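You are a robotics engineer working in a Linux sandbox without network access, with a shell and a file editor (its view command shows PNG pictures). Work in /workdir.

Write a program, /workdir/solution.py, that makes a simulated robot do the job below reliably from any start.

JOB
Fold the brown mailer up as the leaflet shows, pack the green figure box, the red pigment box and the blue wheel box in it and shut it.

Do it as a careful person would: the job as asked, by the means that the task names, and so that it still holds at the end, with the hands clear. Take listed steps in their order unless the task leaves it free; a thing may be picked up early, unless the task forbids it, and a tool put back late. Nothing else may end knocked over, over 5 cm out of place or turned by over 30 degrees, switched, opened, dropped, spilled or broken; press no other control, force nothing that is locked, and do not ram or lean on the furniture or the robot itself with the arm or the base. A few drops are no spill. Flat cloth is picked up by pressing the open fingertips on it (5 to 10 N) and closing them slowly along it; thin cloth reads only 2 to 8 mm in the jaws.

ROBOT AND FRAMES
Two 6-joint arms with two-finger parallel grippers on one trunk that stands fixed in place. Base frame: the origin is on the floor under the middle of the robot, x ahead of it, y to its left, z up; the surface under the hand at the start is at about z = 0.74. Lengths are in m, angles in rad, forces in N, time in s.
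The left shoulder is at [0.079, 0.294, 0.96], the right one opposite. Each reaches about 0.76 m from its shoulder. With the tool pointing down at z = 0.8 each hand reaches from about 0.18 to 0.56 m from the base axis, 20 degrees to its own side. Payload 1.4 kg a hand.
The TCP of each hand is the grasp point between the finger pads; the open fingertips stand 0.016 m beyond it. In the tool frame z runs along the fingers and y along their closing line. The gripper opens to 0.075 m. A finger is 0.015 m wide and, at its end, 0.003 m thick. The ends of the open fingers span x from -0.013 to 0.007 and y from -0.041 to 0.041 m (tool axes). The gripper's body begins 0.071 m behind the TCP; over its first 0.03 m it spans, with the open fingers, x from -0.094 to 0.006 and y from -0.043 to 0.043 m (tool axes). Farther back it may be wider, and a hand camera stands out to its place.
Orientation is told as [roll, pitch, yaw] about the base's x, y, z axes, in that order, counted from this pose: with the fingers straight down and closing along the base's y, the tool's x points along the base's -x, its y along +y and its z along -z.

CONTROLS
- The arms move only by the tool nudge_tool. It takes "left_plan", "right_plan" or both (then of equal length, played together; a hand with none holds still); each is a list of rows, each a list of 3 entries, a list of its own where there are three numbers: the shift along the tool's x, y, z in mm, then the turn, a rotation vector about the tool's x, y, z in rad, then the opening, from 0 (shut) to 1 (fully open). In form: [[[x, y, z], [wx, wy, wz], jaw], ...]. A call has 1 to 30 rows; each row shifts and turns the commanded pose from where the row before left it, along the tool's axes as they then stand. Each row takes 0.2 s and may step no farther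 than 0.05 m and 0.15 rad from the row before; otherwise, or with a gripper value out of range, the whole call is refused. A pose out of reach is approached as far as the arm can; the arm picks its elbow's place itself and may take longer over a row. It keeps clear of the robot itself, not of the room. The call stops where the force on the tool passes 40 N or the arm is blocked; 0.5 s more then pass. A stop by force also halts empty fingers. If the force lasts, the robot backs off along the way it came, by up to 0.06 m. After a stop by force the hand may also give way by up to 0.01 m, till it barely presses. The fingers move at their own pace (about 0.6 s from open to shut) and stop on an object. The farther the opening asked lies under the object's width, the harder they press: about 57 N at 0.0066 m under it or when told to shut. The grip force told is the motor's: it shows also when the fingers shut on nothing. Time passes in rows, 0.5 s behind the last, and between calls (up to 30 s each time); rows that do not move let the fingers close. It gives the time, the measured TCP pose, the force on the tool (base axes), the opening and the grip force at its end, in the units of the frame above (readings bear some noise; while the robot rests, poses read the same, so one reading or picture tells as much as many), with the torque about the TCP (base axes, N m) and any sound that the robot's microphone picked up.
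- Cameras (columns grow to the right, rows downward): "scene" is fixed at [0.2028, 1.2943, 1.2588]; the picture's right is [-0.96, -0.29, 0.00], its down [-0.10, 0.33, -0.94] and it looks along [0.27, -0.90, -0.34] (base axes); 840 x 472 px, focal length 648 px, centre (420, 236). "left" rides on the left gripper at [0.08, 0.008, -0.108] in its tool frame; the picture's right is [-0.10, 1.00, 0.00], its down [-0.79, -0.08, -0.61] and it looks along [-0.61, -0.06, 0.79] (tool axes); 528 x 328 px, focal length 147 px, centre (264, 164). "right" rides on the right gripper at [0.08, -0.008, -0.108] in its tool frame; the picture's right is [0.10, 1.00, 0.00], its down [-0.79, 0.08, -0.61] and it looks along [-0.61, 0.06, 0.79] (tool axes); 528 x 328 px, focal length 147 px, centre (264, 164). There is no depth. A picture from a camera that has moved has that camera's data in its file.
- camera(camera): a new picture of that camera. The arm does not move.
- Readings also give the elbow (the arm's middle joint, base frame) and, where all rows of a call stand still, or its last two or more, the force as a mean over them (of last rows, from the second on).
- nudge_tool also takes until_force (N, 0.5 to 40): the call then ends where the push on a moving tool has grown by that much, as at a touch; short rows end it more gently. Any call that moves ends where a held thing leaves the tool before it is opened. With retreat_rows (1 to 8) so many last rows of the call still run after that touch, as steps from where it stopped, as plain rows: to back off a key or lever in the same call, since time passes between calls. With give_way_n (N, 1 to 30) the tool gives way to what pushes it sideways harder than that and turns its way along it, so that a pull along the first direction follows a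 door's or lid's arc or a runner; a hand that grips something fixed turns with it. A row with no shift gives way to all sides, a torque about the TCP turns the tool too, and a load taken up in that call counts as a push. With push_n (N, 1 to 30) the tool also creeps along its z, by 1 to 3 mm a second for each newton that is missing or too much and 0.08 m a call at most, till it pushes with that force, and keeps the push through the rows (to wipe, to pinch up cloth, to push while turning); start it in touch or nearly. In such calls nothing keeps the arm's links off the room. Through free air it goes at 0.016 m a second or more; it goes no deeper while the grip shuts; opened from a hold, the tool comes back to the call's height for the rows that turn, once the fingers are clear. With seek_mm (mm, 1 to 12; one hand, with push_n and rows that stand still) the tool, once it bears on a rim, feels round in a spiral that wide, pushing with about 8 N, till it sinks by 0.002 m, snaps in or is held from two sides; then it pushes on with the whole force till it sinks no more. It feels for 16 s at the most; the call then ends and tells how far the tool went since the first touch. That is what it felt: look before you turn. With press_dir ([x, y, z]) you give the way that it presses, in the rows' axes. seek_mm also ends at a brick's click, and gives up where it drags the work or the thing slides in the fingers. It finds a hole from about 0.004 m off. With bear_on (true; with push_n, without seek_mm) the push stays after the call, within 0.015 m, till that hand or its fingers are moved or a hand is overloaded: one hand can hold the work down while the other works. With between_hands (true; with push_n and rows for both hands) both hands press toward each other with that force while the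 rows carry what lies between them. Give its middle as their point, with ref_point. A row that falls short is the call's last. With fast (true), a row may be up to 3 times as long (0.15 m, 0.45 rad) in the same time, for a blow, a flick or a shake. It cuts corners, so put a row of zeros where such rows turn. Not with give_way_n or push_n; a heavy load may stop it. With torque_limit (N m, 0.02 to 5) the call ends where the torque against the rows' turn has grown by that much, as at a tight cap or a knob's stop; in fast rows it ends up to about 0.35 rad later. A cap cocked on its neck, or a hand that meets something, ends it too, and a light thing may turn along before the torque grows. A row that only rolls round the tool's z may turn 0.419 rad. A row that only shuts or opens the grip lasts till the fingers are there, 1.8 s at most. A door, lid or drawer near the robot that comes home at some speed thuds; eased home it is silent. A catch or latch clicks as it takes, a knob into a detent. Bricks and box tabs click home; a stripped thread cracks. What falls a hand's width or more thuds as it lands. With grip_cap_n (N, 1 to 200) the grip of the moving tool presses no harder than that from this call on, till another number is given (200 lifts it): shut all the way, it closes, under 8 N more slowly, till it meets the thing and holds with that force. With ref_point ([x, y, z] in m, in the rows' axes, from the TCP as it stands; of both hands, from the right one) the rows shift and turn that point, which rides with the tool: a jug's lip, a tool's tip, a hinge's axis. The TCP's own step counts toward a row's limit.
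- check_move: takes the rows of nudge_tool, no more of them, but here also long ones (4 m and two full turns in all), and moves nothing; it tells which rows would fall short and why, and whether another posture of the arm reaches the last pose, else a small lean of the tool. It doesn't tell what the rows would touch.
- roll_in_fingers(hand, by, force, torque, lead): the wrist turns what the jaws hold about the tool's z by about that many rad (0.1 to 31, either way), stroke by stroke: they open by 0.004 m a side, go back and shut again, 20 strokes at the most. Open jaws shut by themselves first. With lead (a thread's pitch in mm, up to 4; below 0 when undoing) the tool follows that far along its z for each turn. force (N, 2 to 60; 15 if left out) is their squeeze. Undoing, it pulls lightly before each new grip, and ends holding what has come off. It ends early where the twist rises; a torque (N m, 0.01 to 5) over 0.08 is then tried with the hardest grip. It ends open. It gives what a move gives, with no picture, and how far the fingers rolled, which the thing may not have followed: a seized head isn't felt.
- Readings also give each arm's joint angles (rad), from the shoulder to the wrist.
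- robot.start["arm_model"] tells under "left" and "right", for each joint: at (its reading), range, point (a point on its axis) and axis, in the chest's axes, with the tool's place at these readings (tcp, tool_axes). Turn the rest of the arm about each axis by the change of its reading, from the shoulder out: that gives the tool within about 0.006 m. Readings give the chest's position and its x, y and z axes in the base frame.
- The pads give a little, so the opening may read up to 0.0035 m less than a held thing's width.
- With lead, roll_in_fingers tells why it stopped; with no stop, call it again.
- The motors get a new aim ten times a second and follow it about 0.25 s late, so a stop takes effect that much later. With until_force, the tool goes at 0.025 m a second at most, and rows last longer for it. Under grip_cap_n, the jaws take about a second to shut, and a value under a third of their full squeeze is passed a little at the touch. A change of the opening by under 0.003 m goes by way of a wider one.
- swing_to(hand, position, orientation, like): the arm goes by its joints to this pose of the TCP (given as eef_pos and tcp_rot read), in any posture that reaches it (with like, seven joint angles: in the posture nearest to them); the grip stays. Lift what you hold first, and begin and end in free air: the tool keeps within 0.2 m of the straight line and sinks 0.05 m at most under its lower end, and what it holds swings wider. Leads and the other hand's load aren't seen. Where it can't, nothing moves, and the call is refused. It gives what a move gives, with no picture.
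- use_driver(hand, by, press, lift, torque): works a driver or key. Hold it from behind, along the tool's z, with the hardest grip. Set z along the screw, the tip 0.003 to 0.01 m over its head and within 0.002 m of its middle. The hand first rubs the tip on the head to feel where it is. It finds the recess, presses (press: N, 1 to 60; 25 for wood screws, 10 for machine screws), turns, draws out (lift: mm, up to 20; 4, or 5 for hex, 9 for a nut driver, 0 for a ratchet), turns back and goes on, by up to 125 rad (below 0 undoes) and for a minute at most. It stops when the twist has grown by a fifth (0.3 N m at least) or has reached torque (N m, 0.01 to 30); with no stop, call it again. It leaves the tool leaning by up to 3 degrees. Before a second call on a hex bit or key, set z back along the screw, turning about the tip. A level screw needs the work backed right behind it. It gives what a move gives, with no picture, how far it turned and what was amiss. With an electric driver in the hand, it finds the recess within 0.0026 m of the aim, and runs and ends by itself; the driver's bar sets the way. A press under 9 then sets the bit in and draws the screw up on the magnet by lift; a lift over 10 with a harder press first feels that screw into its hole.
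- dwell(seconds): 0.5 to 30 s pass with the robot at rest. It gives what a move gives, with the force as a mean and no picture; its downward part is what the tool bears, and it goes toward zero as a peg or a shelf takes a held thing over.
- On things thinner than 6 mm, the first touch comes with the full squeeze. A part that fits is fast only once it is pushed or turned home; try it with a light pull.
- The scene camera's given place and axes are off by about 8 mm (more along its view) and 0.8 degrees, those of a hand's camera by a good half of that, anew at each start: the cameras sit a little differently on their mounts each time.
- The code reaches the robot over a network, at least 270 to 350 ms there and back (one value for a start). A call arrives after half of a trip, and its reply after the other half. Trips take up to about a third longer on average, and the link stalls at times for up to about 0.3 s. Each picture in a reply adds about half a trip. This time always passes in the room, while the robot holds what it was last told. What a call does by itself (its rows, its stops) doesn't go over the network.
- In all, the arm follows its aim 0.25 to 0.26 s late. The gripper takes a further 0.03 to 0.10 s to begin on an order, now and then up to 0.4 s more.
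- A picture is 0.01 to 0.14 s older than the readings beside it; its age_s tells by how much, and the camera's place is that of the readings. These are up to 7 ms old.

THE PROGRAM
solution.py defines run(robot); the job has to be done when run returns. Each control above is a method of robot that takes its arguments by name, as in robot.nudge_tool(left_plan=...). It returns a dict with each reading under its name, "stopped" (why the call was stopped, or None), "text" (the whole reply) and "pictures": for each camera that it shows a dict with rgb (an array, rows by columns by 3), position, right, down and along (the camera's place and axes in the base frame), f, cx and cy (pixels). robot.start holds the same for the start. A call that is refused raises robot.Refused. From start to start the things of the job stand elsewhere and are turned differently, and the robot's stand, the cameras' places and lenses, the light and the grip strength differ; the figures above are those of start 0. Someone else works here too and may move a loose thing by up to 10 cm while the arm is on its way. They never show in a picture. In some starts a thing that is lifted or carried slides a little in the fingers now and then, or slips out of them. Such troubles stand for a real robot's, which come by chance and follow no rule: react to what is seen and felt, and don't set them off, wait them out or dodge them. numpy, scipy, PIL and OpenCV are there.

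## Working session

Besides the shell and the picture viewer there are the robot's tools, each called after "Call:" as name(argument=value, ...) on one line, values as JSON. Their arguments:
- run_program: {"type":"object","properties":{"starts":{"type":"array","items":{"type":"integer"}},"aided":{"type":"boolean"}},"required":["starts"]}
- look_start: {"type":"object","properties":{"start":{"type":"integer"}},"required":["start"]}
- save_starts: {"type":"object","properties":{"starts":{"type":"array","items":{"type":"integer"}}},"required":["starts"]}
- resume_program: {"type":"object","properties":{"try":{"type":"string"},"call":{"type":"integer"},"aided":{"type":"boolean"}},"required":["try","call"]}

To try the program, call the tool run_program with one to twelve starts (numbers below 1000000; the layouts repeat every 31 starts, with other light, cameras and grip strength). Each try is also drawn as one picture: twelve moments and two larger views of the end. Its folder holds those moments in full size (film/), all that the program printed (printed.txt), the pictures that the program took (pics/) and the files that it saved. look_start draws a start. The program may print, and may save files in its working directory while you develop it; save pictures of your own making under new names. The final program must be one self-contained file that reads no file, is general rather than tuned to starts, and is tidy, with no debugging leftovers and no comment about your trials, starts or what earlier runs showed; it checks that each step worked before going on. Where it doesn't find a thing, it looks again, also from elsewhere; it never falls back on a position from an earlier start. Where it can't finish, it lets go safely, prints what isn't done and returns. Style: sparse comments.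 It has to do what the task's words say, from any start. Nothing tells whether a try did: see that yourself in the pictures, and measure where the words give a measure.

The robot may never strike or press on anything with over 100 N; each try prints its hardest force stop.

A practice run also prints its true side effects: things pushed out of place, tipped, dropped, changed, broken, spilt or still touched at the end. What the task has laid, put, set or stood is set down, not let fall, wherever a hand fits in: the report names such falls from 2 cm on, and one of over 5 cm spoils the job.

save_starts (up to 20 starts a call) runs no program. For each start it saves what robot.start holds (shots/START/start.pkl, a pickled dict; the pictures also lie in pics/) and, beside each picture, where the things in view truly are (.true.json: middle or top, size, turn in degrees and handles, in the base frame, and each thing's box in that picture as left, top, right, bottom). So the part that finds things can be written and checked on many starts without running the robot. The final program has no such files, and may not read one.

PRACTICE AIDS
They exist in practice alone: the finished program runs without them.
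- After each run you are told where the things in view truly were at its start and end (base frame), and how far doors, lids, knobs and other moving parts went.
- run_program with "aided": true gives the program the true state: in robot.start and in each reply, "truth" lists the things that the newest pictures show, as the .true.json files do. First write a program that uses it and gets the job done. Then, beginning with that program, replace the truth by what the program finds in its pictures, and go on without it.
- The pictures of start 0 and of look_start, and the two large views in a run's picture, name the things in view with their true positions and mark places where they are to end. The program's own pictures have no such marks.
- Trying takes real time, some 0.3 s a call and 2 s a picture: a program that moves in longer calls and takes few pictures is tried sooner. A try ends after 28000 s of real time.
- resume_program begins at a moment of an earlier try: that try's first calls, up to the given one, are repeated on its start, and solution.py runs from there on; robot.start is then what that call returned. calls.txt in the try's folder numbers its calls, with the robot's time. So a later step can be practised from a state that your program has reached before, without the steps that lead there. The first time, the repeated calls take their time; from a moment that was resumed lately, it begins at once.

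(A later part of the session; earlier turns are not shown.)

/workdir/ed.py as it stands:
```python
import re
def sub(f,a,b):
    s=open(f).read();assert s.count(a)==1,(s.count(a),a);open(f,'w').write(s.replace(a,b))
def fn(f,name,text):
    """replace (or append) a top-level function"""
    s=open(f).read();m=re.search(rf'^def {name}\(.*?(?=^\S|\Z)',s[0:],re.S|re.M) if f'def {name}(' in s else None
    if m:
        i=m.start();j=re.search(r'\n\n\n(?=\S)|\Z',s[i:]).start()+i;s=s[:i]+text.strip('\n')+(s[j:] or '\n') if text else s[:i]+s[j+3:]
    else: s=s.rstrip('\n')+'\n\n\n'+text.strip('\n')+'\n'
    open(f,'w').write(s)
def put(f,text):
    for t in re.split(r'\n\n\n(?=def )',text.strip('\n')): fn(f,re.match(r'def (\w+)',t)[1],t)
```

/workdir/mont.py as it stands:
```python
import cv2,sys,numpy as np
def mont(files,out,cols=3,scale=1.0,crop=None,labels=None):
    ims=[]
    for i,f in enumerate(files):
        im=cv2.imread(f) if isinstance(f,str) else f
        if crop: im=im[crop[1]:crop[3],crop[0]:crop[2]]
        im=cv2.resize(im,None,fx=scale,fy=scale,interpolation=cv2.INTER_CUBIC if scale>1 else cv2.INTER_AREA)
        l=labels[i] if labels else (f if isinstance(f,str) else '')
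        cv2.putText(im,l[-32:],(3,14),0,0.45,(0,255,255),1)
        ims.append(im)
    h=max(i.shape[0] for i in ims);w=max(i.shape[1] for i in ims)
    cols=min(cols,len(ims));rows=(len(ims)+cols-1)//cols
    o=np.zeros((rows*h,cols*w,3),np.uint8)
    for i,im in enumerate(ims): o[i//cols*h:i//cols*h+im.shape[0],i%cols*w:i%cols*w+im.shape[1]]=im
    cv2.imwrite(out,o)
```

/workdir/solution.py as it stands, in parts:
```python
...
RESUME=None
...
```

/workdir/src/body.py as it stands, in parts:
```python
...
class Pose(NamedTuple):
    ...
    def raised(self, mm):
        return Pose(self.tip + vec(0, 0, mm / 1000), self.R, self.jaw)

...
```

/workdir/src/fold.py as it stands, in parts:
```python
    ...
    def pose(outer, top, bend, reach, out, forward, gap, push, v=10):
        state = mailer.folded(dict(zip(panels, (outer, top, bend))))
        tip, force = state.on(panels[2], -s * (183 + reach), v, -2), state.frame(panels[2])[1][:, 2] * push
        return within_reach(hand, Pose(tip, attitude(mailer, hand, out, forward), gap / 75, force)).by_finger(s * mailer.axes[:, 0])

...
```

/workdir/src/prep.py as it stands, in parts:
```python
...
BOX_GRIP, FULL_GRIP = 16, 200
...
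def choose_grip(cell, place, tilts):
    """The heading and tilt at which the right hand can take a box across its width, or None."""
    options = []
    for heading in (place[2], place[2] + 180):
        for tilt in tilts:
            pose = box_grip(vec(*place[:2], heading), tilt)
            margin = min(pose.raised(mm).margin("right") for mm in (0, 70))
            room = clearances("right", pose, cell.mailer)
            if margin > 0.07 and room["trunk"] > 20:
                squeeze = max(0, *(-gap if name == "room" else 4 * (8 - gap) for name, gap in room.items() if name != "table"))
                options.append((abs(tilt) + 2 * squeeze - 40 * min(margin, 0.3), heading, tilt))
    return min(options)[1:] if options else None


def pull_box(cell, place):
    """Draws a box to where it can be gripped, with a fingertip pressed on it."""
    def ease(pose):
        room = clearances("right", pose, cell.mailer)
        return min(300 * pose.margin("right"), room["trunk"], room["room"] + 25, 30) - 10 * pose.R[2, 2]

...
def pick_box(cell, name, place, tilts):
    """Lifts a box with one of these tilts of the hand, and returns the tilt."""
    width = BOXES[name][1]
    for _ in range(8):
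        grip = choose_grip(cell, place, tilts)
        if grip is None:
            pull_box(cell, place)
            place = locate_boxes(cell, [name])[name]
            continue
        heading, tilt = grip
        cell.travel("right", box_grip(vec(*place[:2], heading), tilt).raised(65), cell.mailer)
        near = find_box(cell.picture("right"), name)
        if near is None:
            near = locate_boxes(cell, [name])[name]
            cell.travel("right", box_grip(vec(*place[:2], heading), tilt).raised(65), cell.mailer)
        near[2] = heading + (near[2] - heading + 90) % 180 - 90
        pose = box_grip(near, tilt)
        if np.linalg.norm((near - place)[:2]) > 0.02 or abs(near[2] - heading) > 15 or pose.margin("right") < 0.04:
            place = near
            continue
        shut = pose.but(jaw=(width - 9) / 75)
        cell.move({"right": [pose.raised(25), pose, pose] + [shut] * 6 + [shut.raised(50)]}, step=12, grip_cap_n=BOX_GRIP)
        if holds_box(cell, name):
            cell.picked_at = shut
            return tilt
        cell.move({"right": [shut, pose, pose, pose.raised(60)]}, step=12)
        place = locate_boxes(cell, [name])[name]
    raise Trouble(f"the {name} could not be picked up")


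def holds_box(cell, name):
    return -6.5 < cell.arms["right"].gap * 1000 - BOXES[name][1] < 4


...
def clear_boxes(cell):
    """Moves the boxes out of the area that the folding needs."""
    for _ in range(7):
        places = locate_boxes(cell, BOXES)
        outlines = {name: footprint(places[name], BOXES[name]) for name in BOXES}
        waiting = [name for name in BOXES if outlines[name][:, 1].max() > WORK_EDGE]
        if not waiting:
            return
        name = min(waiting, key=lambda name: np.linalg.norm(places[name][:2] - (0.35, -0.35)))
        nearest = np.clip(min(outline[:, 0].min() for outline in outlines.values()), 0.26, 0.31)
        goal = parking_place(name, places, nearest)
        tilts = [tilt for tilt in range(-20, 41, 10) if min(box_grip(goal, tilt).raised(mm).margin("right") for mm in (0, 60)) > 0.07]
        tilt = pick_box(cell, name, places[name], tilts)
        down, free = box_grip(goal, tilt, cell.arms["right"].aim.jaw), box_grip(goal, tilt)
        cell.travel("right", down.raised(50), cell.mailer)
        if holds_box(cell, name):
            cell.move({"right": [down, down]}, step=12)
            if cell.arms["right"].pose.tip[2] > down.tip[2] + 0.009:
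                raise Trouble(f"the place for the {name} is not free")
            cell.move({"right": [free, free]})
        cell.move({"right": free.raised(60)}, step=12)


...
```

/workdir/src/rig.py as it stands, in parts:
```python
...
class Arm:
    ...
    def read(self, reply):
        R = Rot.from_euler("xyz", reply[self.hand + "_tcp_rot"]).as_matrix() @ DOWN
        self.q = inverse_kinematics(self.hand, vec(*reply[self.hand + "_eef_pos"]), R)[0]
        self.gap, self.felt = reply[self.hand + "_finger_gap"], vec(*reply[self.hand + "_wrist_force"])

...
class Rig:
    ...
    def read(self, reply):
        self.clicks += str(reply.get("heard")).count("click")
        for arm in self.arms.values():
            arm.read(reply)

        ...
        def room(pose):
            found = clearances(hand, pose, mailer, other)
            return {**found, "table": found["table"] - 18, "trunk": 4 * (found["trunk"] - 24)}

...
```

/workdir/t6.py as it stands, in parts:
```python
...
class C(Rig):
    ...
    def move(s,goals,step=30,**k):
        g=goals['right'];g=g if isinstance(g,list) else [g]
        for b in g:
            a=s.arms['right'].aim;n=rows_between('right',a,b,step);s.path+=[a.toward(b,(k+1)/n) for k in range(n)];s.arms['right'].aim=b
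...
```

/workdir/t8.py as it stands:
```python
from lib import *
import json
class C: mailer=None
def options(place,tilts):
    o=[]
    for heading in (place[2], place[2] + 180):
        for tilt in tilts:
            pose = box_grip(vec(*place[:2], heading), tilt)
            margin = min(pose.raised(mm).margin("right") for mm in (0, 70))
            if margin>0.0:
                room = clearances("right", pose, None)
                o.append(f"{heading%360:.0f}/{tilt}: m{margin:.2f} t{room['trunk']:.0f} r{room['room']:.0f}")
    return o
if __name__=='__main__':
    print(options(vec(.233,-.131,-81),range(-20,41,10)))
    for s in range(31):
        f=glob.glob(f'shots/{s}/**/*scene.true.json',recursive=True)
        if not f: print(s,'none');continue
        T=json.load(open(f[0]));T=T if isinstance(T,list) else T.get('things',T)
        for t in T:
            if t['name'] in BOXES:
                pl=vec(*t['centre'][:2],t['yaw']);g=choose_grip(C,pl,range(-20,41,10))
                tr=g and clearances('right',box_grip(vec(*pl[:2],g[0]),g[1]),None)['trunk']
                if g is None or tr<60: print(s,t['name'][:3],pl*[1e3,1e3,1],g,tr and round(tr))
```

```bash
cd /workdir && python - <<'E'
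from ed import *
sub('src/prep.py','room["trunk"] > 20:','room["trunk"] > 35:')
sub('src/prep.py','''        cell.move({"right": [pose.raised(25), pose, pose] + [shut] * 6 + [shut.raised(50)]}, step=12, grip_cap_n=BOX_GRIP)
        if holds_box(cell, name):
            cell.picked_at = shut
            return tilt
        cell.move({"right": [shut, pose, pose, pose.raised(60)]}, step=12)
''','''        cell.move({"right": [pose.raised(25), pose]}, step=12)
        if came_down(cell, pose):
            cell.move({"right": [shut] * 6 + [shut.raised(50)]}, step=12, grip_cap_n=BOX_GRIP)
            if holds_box(cell, name):
                cell.picked_at = shut
                return tilt
            cell.move({"right": [shut, pose, pose, pose.raised(60)]}, step=12)
        else:
            cell.move({"right": pose.raised(60)}, step=12)
            pull_box(cell, near)
''')
sub('src/prep.py','''def holds_box(cell, name):''','''def came_down(cell, pose):
    return cell.arms["right"].pose.tip[2] < pose.tip[2] + 0.008


def holds_box(cell, name):''')
sub('src/prep.py','if cell.arms["right"].pose.tip[2] > down.tip[2] + 0.009:','if not came_down(cell, down):')
sub('src/prep.py','room["trunk"], room["room"] + 25, 30)','room["trunk"] - 15, room["room"] + 25, 30)')
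E
python t8.py | tail -19 | grep -v None
./x 'chain(c,0,1)
if c.arms["right"].offsets[0]*1e6%2<1:
    say("FORCED PULL");pull_box(c,locate_boxes(c,["green figure box"])["green figure box"])
chain(c,1,2,tries=1)'
```

```text
['279/-20: m0.30 t41 r118', '279/-10: m0.17 t39 r123', '279/0: m0.04 t37 r132', '99/-20: m0.59 t21 r237', '99/-10: m0.72 t22 r206', '99/0: m0.70 t24 r177', '99/10: m0.58 t26 r153', '99/20: m0.47 t28 r135', '99/30: m0.39 t31 r125', '99/40: m0.34 t34 r117']
1 gre [ 295. -232.  125.] (np.float64(125.0), 0) 58
16 gre [249. -66. -89.] (np.float64(91.0), 0) 52
22 gre [ 289. -174. -166.] (np.float64(14.0), 0) 47
26 red [266. -82. -80.] (np.float64(100.0), 0) 55
27 gre [ 233. -131.  -81.] (np.float64(-81.0), -10) 39
```

Call:
run_program(starts=[182,151,120,27], aided=true)

```text
start 182: the program ran to its end; ended at 167 s after 75 calls; force stops 0; side effects: none; picture: runs/145_start182/film.png
truly, at the start (base frame, m): brown mailer middle [0.486, 0.202, 0.741], turned 28.0 degrees; green figure box middle [0.233, -0.131, 0.748], turned -81.0 degrees; brown mailer inside top [0.484, 0.205, 0.743], turned 28.0 degrees; red pigment box middle [0.399, -0.124, 0.748], turned -113.0 degrees; blue wheel box middle [0.503, -0.235, 0.748], turned 105.0 degrees; brown mailer left wall top middle [0.327, 0.116, 0.741], turned to 0.0 degrees (shut 90.0, open 0.0); brown mailer left inner wall middle [0.293, 0.097, 0.741], turned to 0.0 degrees (shut 90.0, open 0.0); brown mailer left outer wall middle [0.363, 0.135, 0.741], turned to 0.0 degrees (shut 90.0, open 0.0); brown mailer left back ear middle [0.327, 0.226, 0.741], turned to 0.0 degrees (shut 90.0, open 0.0); brown mailer left front ear middle [0.419, 0.056, 0.741], turned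 to -0.0 degrees (shut 90.0, open 0.0); brown mailer left lid wing middle [0.288, 0.316, 0.741], turned to 0.0 degrees (shut 90.0, open 0.0); brown mailer back wall middle [0.439, 0.288, 0.741], turned to -0.0 degrees (shut 90.0, open 0.0); brown mailer front wall middle [0.532, 0.116, 0.741], turned to 0.0 degrees (shut 90.0, open 0.0); brown mailer lid middle [0.393, 0.373, 0.741], turned to -0.0 degrees (shut 90.0, open 0.0); brown mailer tuck flap middle [0.349, 0.454, 0.741], turned to -0.0 degrees (shut 90.0, open 0.0); brown mailer right back ear middle [0.552, 0.347, 0.741], turned to 0.0 degrees (shut 90.0, open 0.0)
truly, at the end (base frame, m): brown mailer middle [0.486, 0.202, 0.741], turned 28.0 degrees; green figure box middle [0.324, -0.323, 0.748], turned 180.0 degrees; brown mailer inside top [0.484, 0.205, 0.743], turned 28.0 degrees; red pigment box middle [0.542, -0.324, 0.748], turned 180.0 degrees; blue wheel box middle [0.435, -0.322, 0.748], turned -180.0 degrees; brown mailer back wall middle [0.439, 0.288, 0.741], turned to -0.0 degrees (shut 90.0, open 0.0); brown mailer left lid wing middle [0.288, 0.316, 0.741], turned to 0.0 degrees (shut 90.0, open 0.0); brown mailer lid middle [0.393, 0.373, 0.741], turned to -0.0 degrees (shut 90.0, open 0.0); brown mailer left back ear middle [0.327, 0.226, 0.741], turned to 0.0 degrees (shut 90.0, open 0.0); brown mailer tuck flap middle [0.349, 0.454, 0.741], turned to -0.0 degrees (shut 90.0, open 0.0); brown mailer left outer wall middle [0.363, 0.135, 0.741], turned to 0.0 degrees (shut 90.0, open 0.0); brown mailer left front ear middle [0.419, 0.056, 0.741], turned to -0.0 degrees (shut 90.0, open 0.0); brown mailer left wall top middle [0.327, 0.116, 0.741], turned to 0.0 degrees (shut 90.0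, open 0.0); brown mailer right lid wing middle [0.498, 0.43, 0.741], turned to 0.0 degrees (shut 90.0, open 0.0); brown mailer right back ear middle [0.552, 0.347, 0.741], turned to 0.0 degrees (shut 90.0, open 0.0); brown mailer left inner wall middle [0.293, 0.097, 0.741], turned to 0.0 degrees (shut 90.0, open 0.0)
truly, parts that move: brown mailer left wall top turns from 90 (shut) to 0 (open) degrees: 0 at the start, 0 to 0 on the way, 0 at the end; brown mailer left inner wall turns from 90 (shut) to 0 (open) degrees: 0 at the start, 0 to 0 on the way, 0 at the end; brown mailer left outer wall turns from 90 (shut) to 0 (open) degrees: 0 at the start, 0 to 0 on the way, 0 at the end; brown mailer left back ear turns from 90 (shut) to 0 (open) degrees: 0 at the start, 0 to 0 on the way, 0 at the end; brown mailer left front ear turns from 90 (shut) to 0 (open) degrees: -0 at the start, -0 to -0 on the way, -0 at the end; brown mailer left lid wing turns from 90 (shut) to 0 (open) degrees: 0 at the start, 0 to 0 on the way, 0 at the end; brown mailer back wall turns from 90 (shut) to 0 (open) degrees: -0 at the start, -0 to -0 on the way, -0 at the end; brown mailer front wall turns from 90 (shut) to 0 (open) degrees: 0 at the start, 0 to 0 on the way, 0 at the end

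start 151: the program ran to its end; ended at 161 s after 75 calls; force stops 0; side effects: none; picture: runs/145_start151/film.png
truly, at the start (base frame, m): brown mailer middle [0.486, 0.202, 0.741], turned 28.0 degrees; green figure box middle [0.233, -0.131, 0.748], turned -81.0 degrees; brown mailer inside top [0.484, 0.205, 0.743], turned 28.0 degrees; red pigment box middle [0.399, -0.124, 0.748], turned -113.0 degrees; blue wheel box middle [0.503, -0.235, 0.748], turned 105.0 degrees; brown mailer left inner wall middle [0.293, 0.097, 0.741], turned to 0.0 degrees (shut 90.0, open 0.0); brown mailer left wall top middle [0.327, 0.116, 0.741], turned to 0.0 degrees (shut 90.0, open 0.0); brown mailer left front ear middle [0.419, 0.056, 0.741], turned to -0.0 degrees (shut 90.0, open 0.0); brown mailer left outer wall middle [0.363, 0.135, 0.741], turned to 0.0 degrees (shut 90.0, open 0.0); brown mailer left back ear middle [0.327, 0.226, 0.741], turned to 0.0 degrees (shut 90.0, open 0.0); brown mailer left lid wing middle [0.288, 0.316, 0.741], turned to 0.0 degrees (shut 90.0, open 0.0); brown mailer back wall middle [0.439, 0.288, 0.741], turned to -0.0 degrees (shut 90.0, open 0.0); brown mailer front wall middle [0.532, 0.116, 0.741], turned to 0.0 degrees (shut 90.0, open 0.0); brown mailer lid middle [0.393, 0.373, 0.741], turned to -0.0 degrees (shut 90.0, open 0.0)
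truly, at the end (base frame, m): brown mailer middle [0.486, 0.202, 0.741], turned 28.0 degrees; green figure box middle [0.353, -0.324, 0.748], turned 0.0 degrees; brown mailer inside top [0.484, 0.205, 0.743], turned 28.0 degrees; red pigment box middle [0.565, -0.321, 0.748], turned -180.0 degrees; blue wheel box middle [0.458, -0.323, 0.748], turned -179.0 degrees; brown mailer back wall middle [0.439, 0.288, 0.741], turned to -0.0 degrees (shut 90.0, open 0.0); brown mailer left lid wing middle [0.288, 0.316, 0.741], turned to 0.0 degrees (shut 90.0, open 0.0); brown mailer lid middle [0.393, 0.373, 0.741], turned to -0.0 degrees (shut 90.0, open 0.0); brown mailer left back ear middle [0.327, 0.226, 0.741], turned to 0.0 degrees (shut 90.0, open 0.0); brown mailer tuck flap middle [0.349, 0.454, 0.741], turned to -0.0 degrees (shut 90.0, open 0.0); brown mailer left front ear middle [0.419, 0.056, 0.741], turned to -0.0 degrees (shut 90.0, open 0.0); brown mailer left outer wall middle [0.363, 0.135, 0.741], turned to 0.0 degrees (shut 90.0, open 0.0); brown mailer left wall top middle [0.327, 0.116, 0.741], turned to 0.0 degrees (shut 90.0, open 0.0); brown mailer right lid wing middle [0.498, 0.43, 0.741], turned to 0.0 degrees (shut 90.0, open 0.0); brown mailer right back ear middle [0.552, 0.347, 0.741], turned to 0.0 degrees (shut 90.0, open 0.0); brown mailer left inner wall middle [0.293, 0.097, 0.741], turned to 0.0 degrees (shut 90.0, open 0.0)
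truly, parts that move: brown mailer left inner wall turns from 90 (shut) to 0 (open) degrees: 0 at the start, 0 to 0 on the way, 0 at the end; brown mailer left wall top turns from 90 (shut) to 0 (open) degrees: 0 at the start, 0 to 0 on the way, 0 at the end; brown mailer left front ear turns from 90 (shut) to 0 (open) degrees: -0 at the start, -0 to -0 on the way, -0 at the end; brown mailer left outer wall turns from 90 (shut) to 0 (open) degrees: 0 at the start, 0 to 0 on the way, 0 at the end; brown mailer left back ear turns from 90 (shut) to 0 (open) degrees: 0 at the start, 0 to 0 on the way, 0 at the end; brown mailer left lid wing turns from 90 (shut) to 0 (open) degrees: 0 at the start, 0 to 0 on the way, 0 at the end; brown mailer back wall turns from 90 (shut) to 0 (open) degrees: -0 at the start, -0 to -0 on the way, -0 at the end; brown mailer front wall turns from 90 (shut) to 0 (open) degrees: 0 at the start, 0 to 0 on the way, 0 at the end

start 120: the program ran to its end; ended at 174 s after 78 calls; force stops 0; side effects: none; picture: runs/145_start120/film.png
truly, at the start (base frame, m): brown mailer middle [0.486, 0.202, 0.741], turned 28.0 degrees; green figure box middle [0.233, -0.131, 0.748], turned -81.0 degrees; brown mailer inside top [0.484, 0.205, 0.743], turned 28.0 degrees; red pigment box middle [0.399, -0.123, 0.748], turned -113.0 degrees; blue wheel box middle [0.503, -0.235, 0.748], turned 105.0 degrees; brown mailer left wall top middle [0.327, 0.116, 0.741], turned to 0.0 degrees (shut 90.0, open 0.0); brown mailer left inner wall middle [0.293, 0.098, 0.741], turned to 0.0 degrees (shut 90.0, open 0.0); brown mailer left back ear middle [0.327, 0.226, 0.741], turned to 0.0 degrees (shut 90.0, open 0.0); brown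 mailer left outer wall middle [0.362, 0.135, 0.741], turned to 0.0 degrees (shut 90.0, open 0.0); brown mailer left lid wing middle [0.288, 0.316, 0.741], turned to 0.0 degrees (shut 90.0, open 0.0); brown mailer left front ear middle [0.419, 0.056, 0.741], turned to -0.0 degrees (shut 90.0, open 0.0); brown mailer back wall middle [0.439, 0.288, 0.741], turned to -0.0 degrees (shut 90.0, open 0.0); brown mailer lid middle [0.393, 0.373, 0.741], turned to -0.0 degrees (shut 90.0, open 0.0); brown mailer front wall middle [0.532, 0.116, 0.741], turned to 0.0 degrees (shut 90.0, open 0.0); brown mailer tuck flap middle [0.349, 0.454, 0.741], turned to -0.0 degrees (shut 90.0, open 0.0); brown mailer right back ear middle [0.552, 0.348, 0.741], turned to 0.0 degrees (shut 90.0, open 0.0)
truly, at the end (base frame, m): brown mailer middle [0.486, 0.202, 0.741], turned 28.0 degrees; green figure box middle [0.522, -0.321, 0.748], turned 0.0 degrees; brown mailer inside top [0.484, 0.205, 0.743], turned 28.0 degrees; red pigment box middle [0.419, -0.323, 0.748], turned 180.0 degrees; blue wheel box middle [0.31, -0.324, 0.748], turned -180.0 degrees; brown mailer back wall middle [0.439, 0.288, 0.741], turned to -0.0 degrees (shut 90.0, open 0.0); brown mailer left lid wing middle [0.288, 0.316, 0.741], turned to 0.0 degrees (shut 90.0, open 0.0); brown mailer left back ear middle [0.327, 0.226, 0.741], turned to 0.0 degrees (shut 90.0, open 0.0); brown mailer lid middle [0.393, 0.373, 0.741], turned to -0.0 degrees (shut 90.0, open 0.0); brown mailer tuck flap middle [0.349, 0.454, 0.741], turned to -0.0 degrees (shut 90.0, open 0.0); brown mailer left outer wall middle [0.362, 0.135, 0.741], turned to 0.0 degrees (shut 90.0, open 0.0); brown mailer left front ear middle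 [0.419, 0.056, 0.741], turned to -0.0 degrees (shut 90.0, open 0.0); brown mailer left wall top middle [0.327, 0.116, 0.741], turned to 0.0 degrees (shut 90.0, open 0.0); brown mailer right lid wing middle [0.498, 0.43, 0.741], turned to 0.0 degrees (shut 90.0, open 0.0); brown mailer right back ear middle [0.552, 0.348, 0.741], turned to 0.0 degrees (shut 90.0, open 0.0); brown mailer left inner wall middle [0.293, 0.098, 0.741], turned to 0.0 degrees (shut 90.0, open 0.0)
truly, parts that move: brown mailer left wall top turns from 90 (shut) to 0 (open) degrees: 0 at the start, 0 to 0 on the way, 0 at the end; brown mailer left inner wall turns from 90 (shut) to 0 (open) degrees: 0 at the start, 0 to 0 on the way, 0 at the end; brown mailer left back ear turns from 90 (shut) to 0 (open) degrees: 0 at the start, 0 to 0 on the way, 0 at the end; brown mailer left outer wall turns from 90 (shut) to 0 (open) degrees: 0 at the start, 0 to 0 on the way, 0 at the end; brown mailer left lid wing turns from 90 (shut) to 0 (open) degrees: 0 at the start, 0 to 0 on the way, 0 at the end; brown mailer left front ear turns from 90 (shut) to 0 (open) degrees: -0 at the start, -0 to -0 on the way, -0 at the end; brown mailer back wall turns from 90 (shut) to 0 (open) degrees: -0 at the start, -0 to -0 on the way, -0 at the end; brown mailer lid turns from 90 (shut) to 0 (open) degrees: -0 at the start, -0 to -0 on the way, -0 at the end

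start 27: the program ran to its end; ended at 163 s after 75 calls; force stops 0; side effects: none; picture: runs/145_start27/film.png
truly, at the start (base frame, m): brown mailer middle [0.486, 0.202, 0.741], turned 28.0 degrees; green figure box middle [0.233, -0.131, 0.748], turned -81.0 degrees; brown mailer inside top [0.484, 0.205, 0.743], turned 28.0 degrees; red pigment box middle [0.399, -0.123, 0.748], turned -113.0 degrees; blue wheel box middle [0.503, -0.235, 0.748], turned 105.0 degrees; brown mailer left outer wall middle [0.362, 0.135, 0.741], turned to 0.0 degrees (shut 90.0, open 0.0); brown mailer left back ear middle [0.327, 0.226, 0.741], turned to 0.0 degrees (shut 90.0, open 0.0); brown mailer left wall top middle [0.327, 0.116, 0.741], turned to 0.0 degrees (shut 90.0, open 0.0); brown mailer left inner wall middle [0.293, 0.098, 0.741], turned to 0.0 degrees (shut 90.0, open 0.0); brown mailer left front ear middle [0.419, 0.056, 0.741], turned to -0.0 degrees (shut 90.0, open 0.0); brown mailer back wall middle [0.439, 0.288, 0.741], turned to -0.0 degrees (shut 90.0, open 0.0); brown mailer left lid wing middle [0.288, 0.316, 0.741], turned to 0.0 degrees (shut 90.0, open 0.0); brown mailer front wall middle [0.532, 0.116, 0.741], turned to 0.0 degrees (shut 90.0, open 0.0); brown mailer lid middle [0.393, 0.373, 0.741], turned to -0.0 degrees (shut 90.0, open 0.0); brown mailer right back ear middle [0.552, 0.348, 0.741], turned to 0.0 degrees (shut 90.0, open 0.0); brown mailer right outer wall middle [0.609, 0.269, 0.741], turned to 0.0 degrees (shut 90.0, open 0.0)
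truly, at the end (base frame, m): brown mailer middle [0.486, 0.202, 0.741], turned 28.0 degrees; green figure box middle [0.363, -0.323, 0.748], turned 1.0 degrees; brown mailer inside top [0.484, 0.205, 0.743], turned 28.0 degrees; red pigment box middle [0.571, -0.319, 0.748], turned 180.0 degrees; blue wheel box middle [0.467, -0.321, 0.748], turned 180.0 degrees; brown mailer back wall middle [0.439, 0.288, 0.741], turned to -0.0 degrees (shut 90.0, open 0.0); brown mailer left lid wing middle [0.288, 0.316, 0.741], turned to 0.0 degrees (shut 90.0, open 0.0); brown mailer lid middle [0.393, 0.373, 0.741], turned to -0.0 degrees (shut 90.0, open 0.0); brown mailer left back ear middle [0.327, 0.226, 0.741], turned to 0.0 degrees (shut 90.0, open 0.0); brown mailer tuck flap middle [0.349, 0.454, 0.741], turned to -0.0 degrees (shut 90.0, open 0.0); brown mailer left outer wall middle [0.362, 0.135, 0.741], turned to 0.0 degrees (shut 90.0, open 0.0); brown mailer left front ear middle [0.419, 0.056, 0.741], turned to -0.0 degrees (shut 90.0, open 0.0); brown mailer left wall top middle [0.327, 0.116, 0.741], turned to 0.0 degrees (shut 90.0, open 0.0); brown mailer right lid wing middle [0.498, 0.43, 0.741], turned to 0.0 degrees (shut 90.0, open 0.0); brown mailer right back ear middle [0.552, 0.348, 0.741], turned to 0.0 degrees (shut 90.0, open 0.0); brown mailer left inner wall middle [0.293, 0.098, 0.741], turned to 0.0 degrees (shut 90.0, open 0.0)
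truly, parts that move: brown mailer left outer wall turns from 90 (shut) to 0 (open) degrees: 0 at the start, 0 to 0 on the way, 0 at the end; brown mailer left back ear turns from 90 (shut) to 0 (open) degrees: 0 at the start, 0 to 0 on the way, 0 at the end; brown mailer left wall top turns from 90 (shut) to 0 (open) degrees: 0 at the start, 0 to 0 on the way, 0 at the end; brown mailer left inner wall turns from 90 (shut) to 0 (open) degrees: 0 at the start, 0 to 0 on the way, 0 at the end; brown mailer left front ear turns from 90 (shut) to 0 (open) degrees: -0 at the start, -0 to -0 on the way, -0 at the end; brown mailer back wall turns from 90 (shut) to 0 (open) degrees: -0 at the start, -0 to -0 on the way, -0 at the end; brown mailer left lid wing turns from 90 (shut) to 0 (open) degrees: 0 at the start, 0 to 0 on the way, 0 at the end; brown mailer front wall turns from 90 (shut) to 0 (open) degrees: 0 at the start, 0 to 0 on the way, 0 at the end
```

```bash
cd /workdir; for d in runs/145*; do echo $d; grep -E "FORCED|GRE:|TXT|TROUBLE" $d/log.txt | tail -n +2 | cut -c1-130 | uniq | head -6; done; echo; grep -hE "^pick_box R.*,-?[0-9] e" runs/145*/log.txt | cut -c1-50 | head -12; cat last.py | head -30
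```

```text
runs/145_start120
pull_box R-299,-294,59 e-1,-4,0 F-0,-1,-1 GRE:315,-169,748,-82,0
pick_box R-326,-250,55 e-1,-2,-0 F0,-0,-2 g54 GRE:317,-168,800,-82,0
clear_boxes R-214,-481,54 e-1,0,-1 F-2,1,-1 g54 GRE:521,-321,803,0,0
clear_boxes R-214,-482,5 e-1,-0,-0 F1,1,0 g54 GRE:521,-321,753,0,0
clear_boxes R-214,-482,5 e-1,-1,-0 F0,1,1 g75 GRE:522,-321,748,0,0
runs/145_start151
FORCED PULL
pull_box R-297,-293,59 e-1,-2,-0 F-0,0,0 GRE:338,-180,748,-80,0 RED:401,-124,748,-111,0
pick_box R-311,-270,54 e-2,-1,-1 F0,-1,-0 g54 GRE:340,-180,799,-80,0 RED:403,-123,748,-111,0
clear_boxes R-367,-400,53 e-2,1,-2 F-0,1,-1 g54 GRE:350,-322,799,0,0
clear_boxes R-366,-401,3 e-1,-1,-2 F-0,1,0 g54 GRE:353,-324,749,0,0
runs/145_start182
FORCED PULL
pull_box R-375,-175,58 e-0,-0,-1 F1,0,1 GRE:238,-142,748,-81,0
pull_box R-297,-294,59 e-1,-3,0 F-1,0,-1 GRE:272,-220,748,-93,0
pick_box R-390,-273,54 e1,-2,-1 F1,-0,-1 g54 GRE:272,-218,801,-92,0
clear_boxes R-399,-382,52 e-1,-0,-3 F-1,1,-1 g54 GRE:324,-323,801,-180,1
clear_boxes R-400,-382,2 e-2,0,-3 F0,-0,0 g54 GRE:324,-323,750,180,1
runs/145_start27
FORCED PULL
pull_box R-298,-293,59 e-1,-4,0 F0,0,-1 GRE:351,-187,748,-78,0 RED:409,-124,748,-104,0
pick_box R-303,-282,54 e-2,-1,-1 F0,0,-2 g54 GRE:352,-187,799,-78,0
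clear_boxes R-357,-405,53 e-2,-0,-2 F1,1,-0 g54 GRE:360,-323,799,1,0
clear_boxes R-355,-406,3 e-0,-1,-2 F1,-1,1 g54 GRE:363,-323,748,1,0

pick_box R-191,-388,5 e0,0,-0 F0,-0,1 g75 
pick_box R-235,-245,4 e-0,-0,-1 F0,-0,1 g75 
pick_box R-327,-249,3 e-2,-1,-2 F-1,0,1 g75 
pick_box R-310,-268,4 e-2,0,-1 F0,0,1 g75 
pick_box R-190,-389,5 e-0,-1,0 F-1,-1,-0 g75 
pick_box R-233,-248,4 e-2,-1,-1 F-0,0,1 g75 
pick_box R-392,-272,3 e-2,-1,-2 F0,-1,0 g75 
pick_box R-191,-389,5 e-1,-1,-0 F-1,1,1 g75 
pick_box R-236,-246,3 e-1,-1,-2 F-1,0,-0 g75 
pick_box R-302,-282,4 e-1,-1,-1 F-0,0,1 g75 
pick_box R-190,-391,5 e-0,-2,-0 F1,0,0 g75 
pick_box R-225,-251,4 e-1,1,-1 F1,0,-0 g75 
import sys,glob,os
from mont import *
import argparse
ap=argparse.ArgumentParser();ap.add_argument('-r',default='');ap.add_argument('-c',default='scene');ap.add_argument('-s',type=float,default=1);ap.add_argument('-n',type=int,default=3);ap.add_argument('-crop',default='');ap.add_argument('-i',default='1:');ap.add_argument('-q',action='store_true');ap.add_argument('-o',default='a')
a=ap.parse_args()
d=sorted(glob.glob(f'runs/{a.r}*'),key=lambda p:int(p.split('/')[1].split('_')[0]))[-1];print(d)
if not a.q and os.path.exists(d+'/log.txt'): print(open(d+'/log.txt').read())
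fs=sorted(glob.glob(f'{d}/film/*.png')) if a.c=='film' else sorted(glob.glob(f'{d}/pics/*{a.c}.png'),key=lambda p:int(os.path.basename(p).split('_')[0]))
fs=eval(f'fs[{a.i}]') if ':' in a.i else [fs[int(i)] for i in a.i.split(',')]
mont(fs,f'v/{a.o}.png',a.n,a.s,eval(a.crop) if a.crop else None,labels=[os.path.basename(f) for f in fs])
```

```bash
cd /workdir && ./final && python -c "import solution" && cat mont.py | head -20; ls runs/143_start180/film | tr '\n' ' '; ls runs/143_start180/pics | grep png | sort -n | tail -62 | tr '\n' ' '
```

```text
import cv2,sys,numpy as np
def mont(files,out,cols=3,scale=1.0,crop=None,labels=None):
    ims=[]
    for i,f in enumerate(files):
        im=cv2.imread(f) if isinstance(f,str) else f
        if crop: im=im[crop[1]:crop[3],crop[0]:crop[2]]
        im=cv2.resize(im,None,fx=scale,fy=scale,interpolation=cv2.INTER_CUBIC if scale>1 else cv2.INTER_AREA)
        l=labels[i] if labels else (f if isinstance(f,str) else '')
        cv2.putText(im,l[-32:],(3,14),0,0.45,(0,255,255),1)
        ims.append(im)
    h=max(i.shape[0] for i in ims);w=max(i.shape[1] for i in ims)
    cols=min(cols,len(ims));rows=(len(ims)+cols-1)//cols
    o=np.zeros((rows*h,cols*w,3),np.uint8)
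    for i,im in enumerate(ims): o[i//cols*h:i//cols*h+im.shape[0],i%cols*w:i%cols*w+im.shape[1]]=im
    cv2.imwrite(out,o)
00_0s.png 01_162s.png 02_335s.png 03_566s.png 04_676s.png 05_841s.png 06_915s.png 07_1004s.png 08_1093s.png 09_1210s.png 10_1255s.png 11_1299s.png 404_left.png 405_scene.png 412_left.png 413_scene.png 415_left.png 416_scene.png 436_left.png 437_scene.png 439_left.png 440_scene.png 448_right.png 449_scene.png 451_right.png 453_right.png 454_scene.png 456_right.png 458_right.png 463_right.png 464_left.png 465_scene.png 468_right.png 470_right.png 472_right.png 473_scene.png 475_right.png 480_right.png 481_left.png 482_scene.png 485_right.png 487_right.png 489_right.png 491_right.png 496_right.png 497_left.png 498_scene.png 501_right.png 503_right.png 504_scene.png 506_right.png 507_scene.png 513_left.png 514_scene.png 519_left.png 520_scene.png 522_left.png 523_scene.png 529_right.png 530_scene.png 535_right.png 536_scene.png 543_left.png 544_scene.png 548_right.png 549_scene.png 556_right.png 557_scene.png 565_right.png 566_scene.png 574_left.png 575_scene.png 579_right.png 580_scene.png 
```

```bash
cd /workdir && cat > ver.py <<'E'
import sys,glob,os,cv2,numpy as np
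from mont import mont
ims=[];L=[]
for d in sorted(glob.glob(f'runs/{sys.argv[1]}_*')):
    fs=sorted(glob.glob(d+'/pics/*.png'),key=lambda p:int(os.path.basename(p).split('_')[0]));k=[f.split('_')[-1][:-4] for f in fs]
    if 'folded, packed' not in open(d+'/printed.txt').read(): continue
    idx=[i for i in range(len(k)-3) if k[i:i+4]==['right','left','scene','right']][-3:]
    row=[cv2.resize(cv2.imread(fs[i+3])[60:240,150:390],(160,120),interpolation=cv2.INTER_AREA) for i in idx]
    e=cv2.imread(sorted(glob.glob(d+'/film/*.png'))[-1]);h,w=e.shape[:2]
    row.append(cv2.resize(e[int(.45*h):int(.8*h),int(.37*w):int(.633*w)],(160,120),interpolation=cv2.INTER_AREA))
    ims.append(np.hstack(row));L.append(d[-3:])
mont(ims,'v/a.png',2,1,labels=L)
E
python ver.py 143
```

```text
(no output)
```

View /workdir/v/a.png

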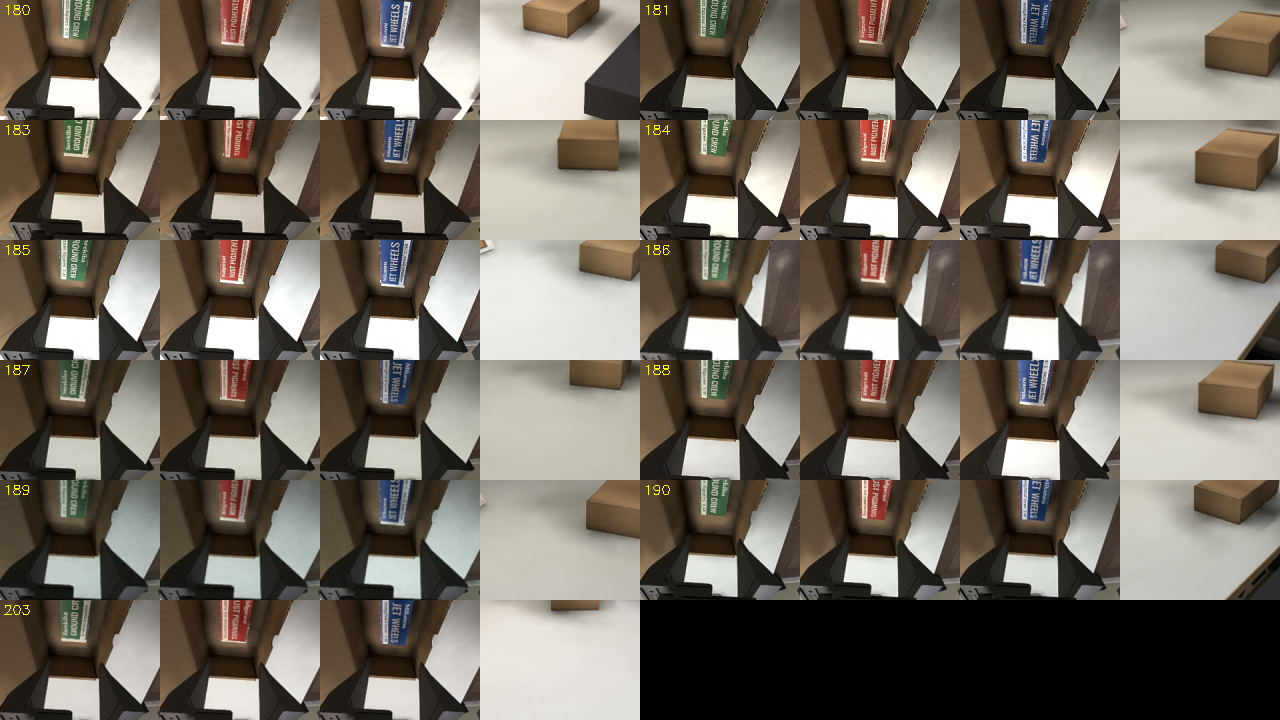

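```bash
cd /workdir && sed -i 's/e\[int(.45\*h):int(.8\*h),int(.37\*w):int(.633\*w)\]/e[int(.3*h):int(.76*h),int(.37*w):int(.715*w)]/; s/\[60:240,150:390\]/[0:180,150:390]/' ver.py; grep -c "RESUME\|pickle" solution.py
```

```text
0
```

Call:
run_program(starts=[213,191,192,193,194,195,196,197,198,199,200,202])

```text
start 213: the program ran to its end; ended at 1541 s after 685 calls; force stops 1, the hardest at 40 N; side effects: none; picture: runs/146_start213/film.png
truly, at the start (base frame, m): brown mailer middle [0.486, 0.202, 0.741], turned 28.0 degrees; green figure box middle [0.233, -0.131, 0.748], turned -81.0 degrees; brown mailer inside top [0.484, 0.205, 0.743], turned 28.0 degrees; red pigment box middle [0.399, -0.124, 0.748], turned -113.0 degrees; blue wheel box middle [0.503, -0.235, 0.748], turned 105.0 degrees; brown mailer left wall top middle [0.327, 0.116, 0.741], turned to 0.0 degrees (shut 90.0, open 0.0); brown mailer left inner wall middle [0.293, 0.097, 0.741], turned to 0.0 degrees (shut 90.0, open 0.0); brown mailer left outer wall middle [0.363, 0.135, 0.741], turned to 0.0 degrees (shut 90.0, open 0.0); brown mailer left back ear middle [0.327, 0.226, 0.741], turned to 0.0 degrees (shut 90.0, open 0.0); brown mailer left front ear middle [0.419, 0.056, 0.741], turned to -0.0 degrees (shut 90.0, open 0.0); brown mailer left lid wing middle [0.288, 0.316, 0.741], turned to 0.0 degrees (shut 90.0, open 0.0); brown mailer back wall middle [0.439, 0.288, 0.741], turned to -0.0 degrees (shut 90.0, open 0.0); brown mailer front wall middle [0.532, 0.116, 0.741], turned to 0.0 degrees (shut 90.0, open 0.0); brown mailer lid middle [0.393, 0.373, 0.741], turned to -0.0 degrees (shut 90.0, open 0.0); brown mailer right back ear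 middle [0.552, 0.347, 0.741], turned to 0.0 degrees (shut 90.0, open 0.0); brown mailer right outer wall middle [0.609, 0.268, 0.741], turned to 0.0 degrees (shut 90.0, open 0.0)
truly, at the end (base frame, m): brown mailer right wall top middle [0.429, -0.095, 0.815], turned to 86.5 degrees (shut 90.0, open 0.0); brown mailer right outer wall middle [0.429, -0.099, 0.778], turned to 89.6 degrees (shut 90.0, open 0.0); brown mailer right inner wall middle [0.429, -0.092, 0.779], turned to 92.9 degrees (shut 90.0, open 0.0); brown mailer left wall top middle [0.425, 0.105, 0.815], turned to 85.2 degrees (shut 90.0, open 0.0); brown mailer lid middle [0.427, 0.005, 0.812], turned to 91.1 degrees (shut 90.0, open 0.0); brown mailer left outer wall middle [0.425, 0.108, 0.778], turned to 89.6 degrees (shut 90.0, open 0.0); brown mailer left lid wing middle [0.426, 0.097, 0.785], turned to 89.2 degrees (shut 90.0, open 0.0); brown mailer left inner wall middle [0.425, 0.101, 0.779], turned to 94.2 degrees (shut 90.0, open 0.0); brown mailer front wall middle [0.365, 0.004, 0.778], turned to 89.3 degrees (shut 90.0, open 0.0)
truly, parts that move: brown mailer left wall top turns from 90 (shut) to 0 (open) degrees: 0 at the start, -0.4 to 89.4 on the way, 85.2 at the end; brown mailer left inner wall turns from 90 (shut) to 0 (open) degrees: 0 at the start, 0 to 110.9 on the way, 94.2 at the end; brown mailer left outer wall turns from 90 (shut) to 0 (open) degrees: 0 at the start, -0.2 to 90.3 on the way, 89.6 at the end; brown mailer left back ear turns from 90 (shut) to 0 (open) degrees: 0 at the start, -12.7 to 118.9 on the way, 89.5 at the end; brown mailer left front ear turns from 90 (shut) to 0 (open) degrees: -0 at the start, -0 to 167.7 on the way, 89.6 at the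 end; brown mailer left lid wing turns from 90 (shut) to 0 (open) degrees: 0 at the start, 0 to 89.2 on the way, 89.2 at the end; brown mailer back wall turns from 90 (shut) to 0 (open) degrees: -0 at the start, -0.1 to 148.9 on the way, 91 at the end; brown mailer front wall turns from 90 (shut) to 0 (open) degrees: 0 at the start, 0 to 92.7 on the way, 89.3 at the end
Could not slide the mailer into reach: stopped in row 3 (right hand): the force on the tool passed its limit at 40 N (the readings are from after the stop); the commanded pose is now the measured one
The mailer is folded, packed and shut.

start 191: the program ran to its end; ended at 1308 s after 557 calls; force stops 0; side effects: none; picture: runs/146_start191/film.png
truly, at the start (base frame, m): brown mailer middle [0.283, 0.191, 0.741], turned -79.0 degrees; green figure box middle [0.374, -0.165, 0.748], turned 175.0 degrees; brown mailer inside top [0.287, 0.192, 0.743], turned -79.0 degrees; red pigment box middle [0.354, -0.29, 0.748], turned 137.0 degrees; blue wheel box middle [0.514, -0.237, 0.748], turned 81.0 degrees; brown mailer right outer wall middle [0.311, 0.054, 0.741], turned to 0.0 degrees (shut 90.0, open 0.0); brown mailer right wall top middle [0.319, 0.015, 0.741], turned to 0.0 degrees (shut 90.0, open 0.0); brown mailer right back ear middle [0.403, 0.085, 0.741], turned to 0.0 degrees (shut 90.0, open 0.0); brown mailer right front ear middle [0.214, 0.047, 0.741], turned to -0.0 degrees (shut 90.0, open 0.0); brown mailer right inner wall middle [0.327, -0.024, 0.741], turned to 0.0 degrees (shut 90.0, open 0.0); brown mailer back wall middle [0.379, 0.211, 0.741], turned to -0.0 degrees (shut 90.0, open 0.0); brown mailer front wall middle [0.187, 0.172, 0.741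], turned to 0.0 degrees (shut 90.0, open 0.0); brown mailer right lid wing middle [0.497, 0.113, 0.741], turned to 0.0 degrees (shut 90.0, open 0.0); brown mailer lid middle [0.474, 0.23, 0.741], turned to -0.0 degrees (shut 90.0, open 0.0); brown mailer left outer wall middle [0.255, 0.328, 0.741], turned to 0.0 degrees (shut 90.0, open 0.0); brown mailer left back ear middle [0.352, 0.336, 0.741], turned to 0.0 degrees (shut 90.0, open 0.0)
truly, at the end (base frame, m): brown mailer right wall top middle [0.42, -0.094, 0.815], turned to 87.6 degrees (shut 90.0, open 0.0); brown mailer right outer wall middle [0.42, -0.097, 0.778], turned to 89.6 degrees (shut 90.0, open 0.0); brown mailer right inner wall middle [0.42, -0.09, 0.779], turned to 91.9 degrees (shut 90.0, open 0.0); brown mailer left wall top middle [0.417, 0.107, 0.815], turned to 87.5 degrees (shut 90.0, open 0.0); brown mailer lid middle [0.419, 0.007, 0.812], turned to 91.1 degrees (shut 90.0, open 0.0); brown mailer left outer wall middle [0.417, 0.11, 0.778], turned to 89.6 degrees (shut 90.0, open 0.0); brown mailer left lid wing middle [0.418, 0.099, 0.785], turned to 89.2 degrees (shut 90.0, open 0.0); brown mailer left inner wall middle [0.417, 0.103, 0.779], turned to 92.0 degrees (shut 90.0, open 0.0); brown mailer front wall middle [0.357, 0.005, 0.778], turned to 89.3 degrees (shut 90.0, open 0.0)
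truly, parts that move: brown mailer right outer wall turns from 90 (shut) to 0 (open) degrees: 0 at the start, 0 to 90.3 on the way, 89.6 at the end; brown mailer right wall top turns from 90 (shut) to 0 (open) degrees: 0 at the start, 0 to 89.8 on the way, 87.6 at the end; brown mailer right back ear turns from 90 (shut) to 0 (open) degrees: 0 at the start, -26 to 90 on the way, 89.6 at the end; brown mailer right front ear turns from 90 (shut) to 0 (open) degrees: -0 at the start, -0 to 168.2 on the way, 89.6 at the end; brown mailer right inner wall turns from 90 (shut) to 0 (open) degrees: 0 at the start, 0 to 110.3 on the way, 91.9 at the end; brown mailer back wall turns from 90 (shut) to 0 (open) degrees: -0 at the start, -0.1 to 147.2 on the way, 91 at the end; brown mailer front wall turns from 90 (shut) to 0 (open) degrees: 0 at the start, 0 to 93.8 on the way, 89.3 at the end; brown mailer right lid wing turns from 90 (shut) to 0 (open) degrees: 0 at the start, -10.4 to 96 on the way, 89.2 at the end
The mailer is folded, packed and shut.

start 192: the program ran to its end; ended at 1233 s after 515 calls; force stops 0; side effects: none; picture: runs/146_start192/film.png
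truly, at the start (base frame, m): brown mailer middle [0.419, 0.157, 0.741], turned -106.0 degrees; green figure box middle [0.281, -0.315, 0.748], turned 66.0 degrees; brown mailer inside top [0.422, 0.156, 0.743], turned -106.0 degrees; red pigment box middle [0.713, -0.136, 0.748], turned 37.0 degrees; blue wheel box middle [0.578, -0.165, 0.748], turned -66.0 degrees; brown mailer front wall middle [0.325, 0.184, 0.741], turned to 0.0 degrees (shut 90.0, open 0.0); brown mailer right front ear middle [0.291, 0.061, 0.741], turned to -0.0 degrees (shut 90.0, open 0.0); brown mailer right inner wall middle [0.359, -0.053, 0.741], turned to 0.0 degrees (shut 90.0, open 0.0); brown mailer right outer wall middle [0.38, 0.023, 0.741], turned to 0.0 degrees (shut 90.0, open 0.0); brown mailer right wall top middle [0.369, -0.016, 0.741], turned to 0.0 degrees (shut 90.0, open 0.0); brown mailer left front ear middle [0.361, 0.307, 0.741], turned to -0.0 degrees (shut 90.0, open 0.0); brown mailer back wall middle [0.513, 0.13, 0.741], turned to -0.0 degrees (shut 90.0, open 0.0); brown mailer left outer wall middle [0.457, 0.292, 0.741], turned to 0.0 degrees (shut 90.0, open 0.0); brown mailer right back ear middle [0.477, 0.008, 0.741], turned to 0.0 degrees (shut 90.0, open 0.0); brown mailer left wall top middle [0.468, 0.33, 0.741], turned to 0.0 degrees (shut 90.0, open 0.0); brown mailer left back ear middle [0.546, 0.254, 0.741], turned to 0.0 degrees (shut 90.0, open 0.0)
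truly, at the end (base frame, m): brown mailer right wall top middle [0.425, -0.083, 0.815], turned to 88.5 degrees (shut 90.0, open 0.0); brown mailer right outer wall middle [0.425, -0.086, 0.778], turned to 89.6 degrees (shut 90.0, open 0.0); brown mailer right lid wing middle [0.425, -0.075, 0.785], turned to 89.2 degrees (shut 90.0, open 0.0); brown mailer right inner wall middle [0.425, -0.079, 0.779], turned to 90.9 degrees (shut 90.0, open 0.0); brown mailer left wall top middle [0.413, 0.117, 0.815], turned to 87.7 degrees (shut 90.0, open 0.0); brown mailer left outer wall middle [0.412, 0.12, 0.778], turned to 89.6 degrees (shut 90.0, open 0.0); brown mailer left lid wing middle [0.414, 0.109, 0.785], turned to 89.2 degrees (shut 90.0, open 0.0); brown mailer left inner wall middle [0.413, 0.113, 0.779], turned to 91.7 degrees (shut 90.0, open 0.0); brown mailer lid middle [0.419, 0.017, 0.812], turned to 91.1 degrees (shut 90.0, open 0.0); brown mailer front wall middle [0.357, 0.013, 0.778], turned to 89.3 degrees (shut 90.0, open 0.0)
truly, parts that move: brown mailer front wall turns from 90 (shut) to 0 (open) degrees: 0 at the start, -0.5 to 93.2 on the way, 89.3 at the end; brown mailer right front ear turns from 90 (shut) to 0 (open) degrees: -0 at the start, -0 to 164.2 on the way, 89.6 at the end; brown mailer right inner wall turns from 90 (shut) to 0 (open) degrees: 0 at the start, 0 to 108.8 on the way, 90.9 at the end; brown mailer right outer wall turns from 90 (shut) to 0 (open) degrees: 0 at the start, 0 to 90.1 on the way, 89.6 at the end; brown mailer right wall top turns from 90 (shut) to 0 (open) degrees: 0 at the start, 0 to 98.4 on the way, 88.5 at the end; brown mailer left front ear turns from 90 (shut) to 0 (open) degrees: -0 at the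 start, -0 to 168.7 on the way, 89.6 at the end; brown mailer back wall turns from 90 (shut) to 0 (open) degrees: -0 at the start, -0.1 to 148.5 on the way, 91 at the end; brown mailer left outer wall turns from 90 (shut) to 0 (open) degrees: 0 at the start, -0.2 to 90.3 on the way, 89.6 at the end
The mailer is folded, packed and shut.

start 193: the program ran to its end; ended at 1454 s after 617 calls; force stops 0; side effects: none; picture: runs/146_start193/film.png
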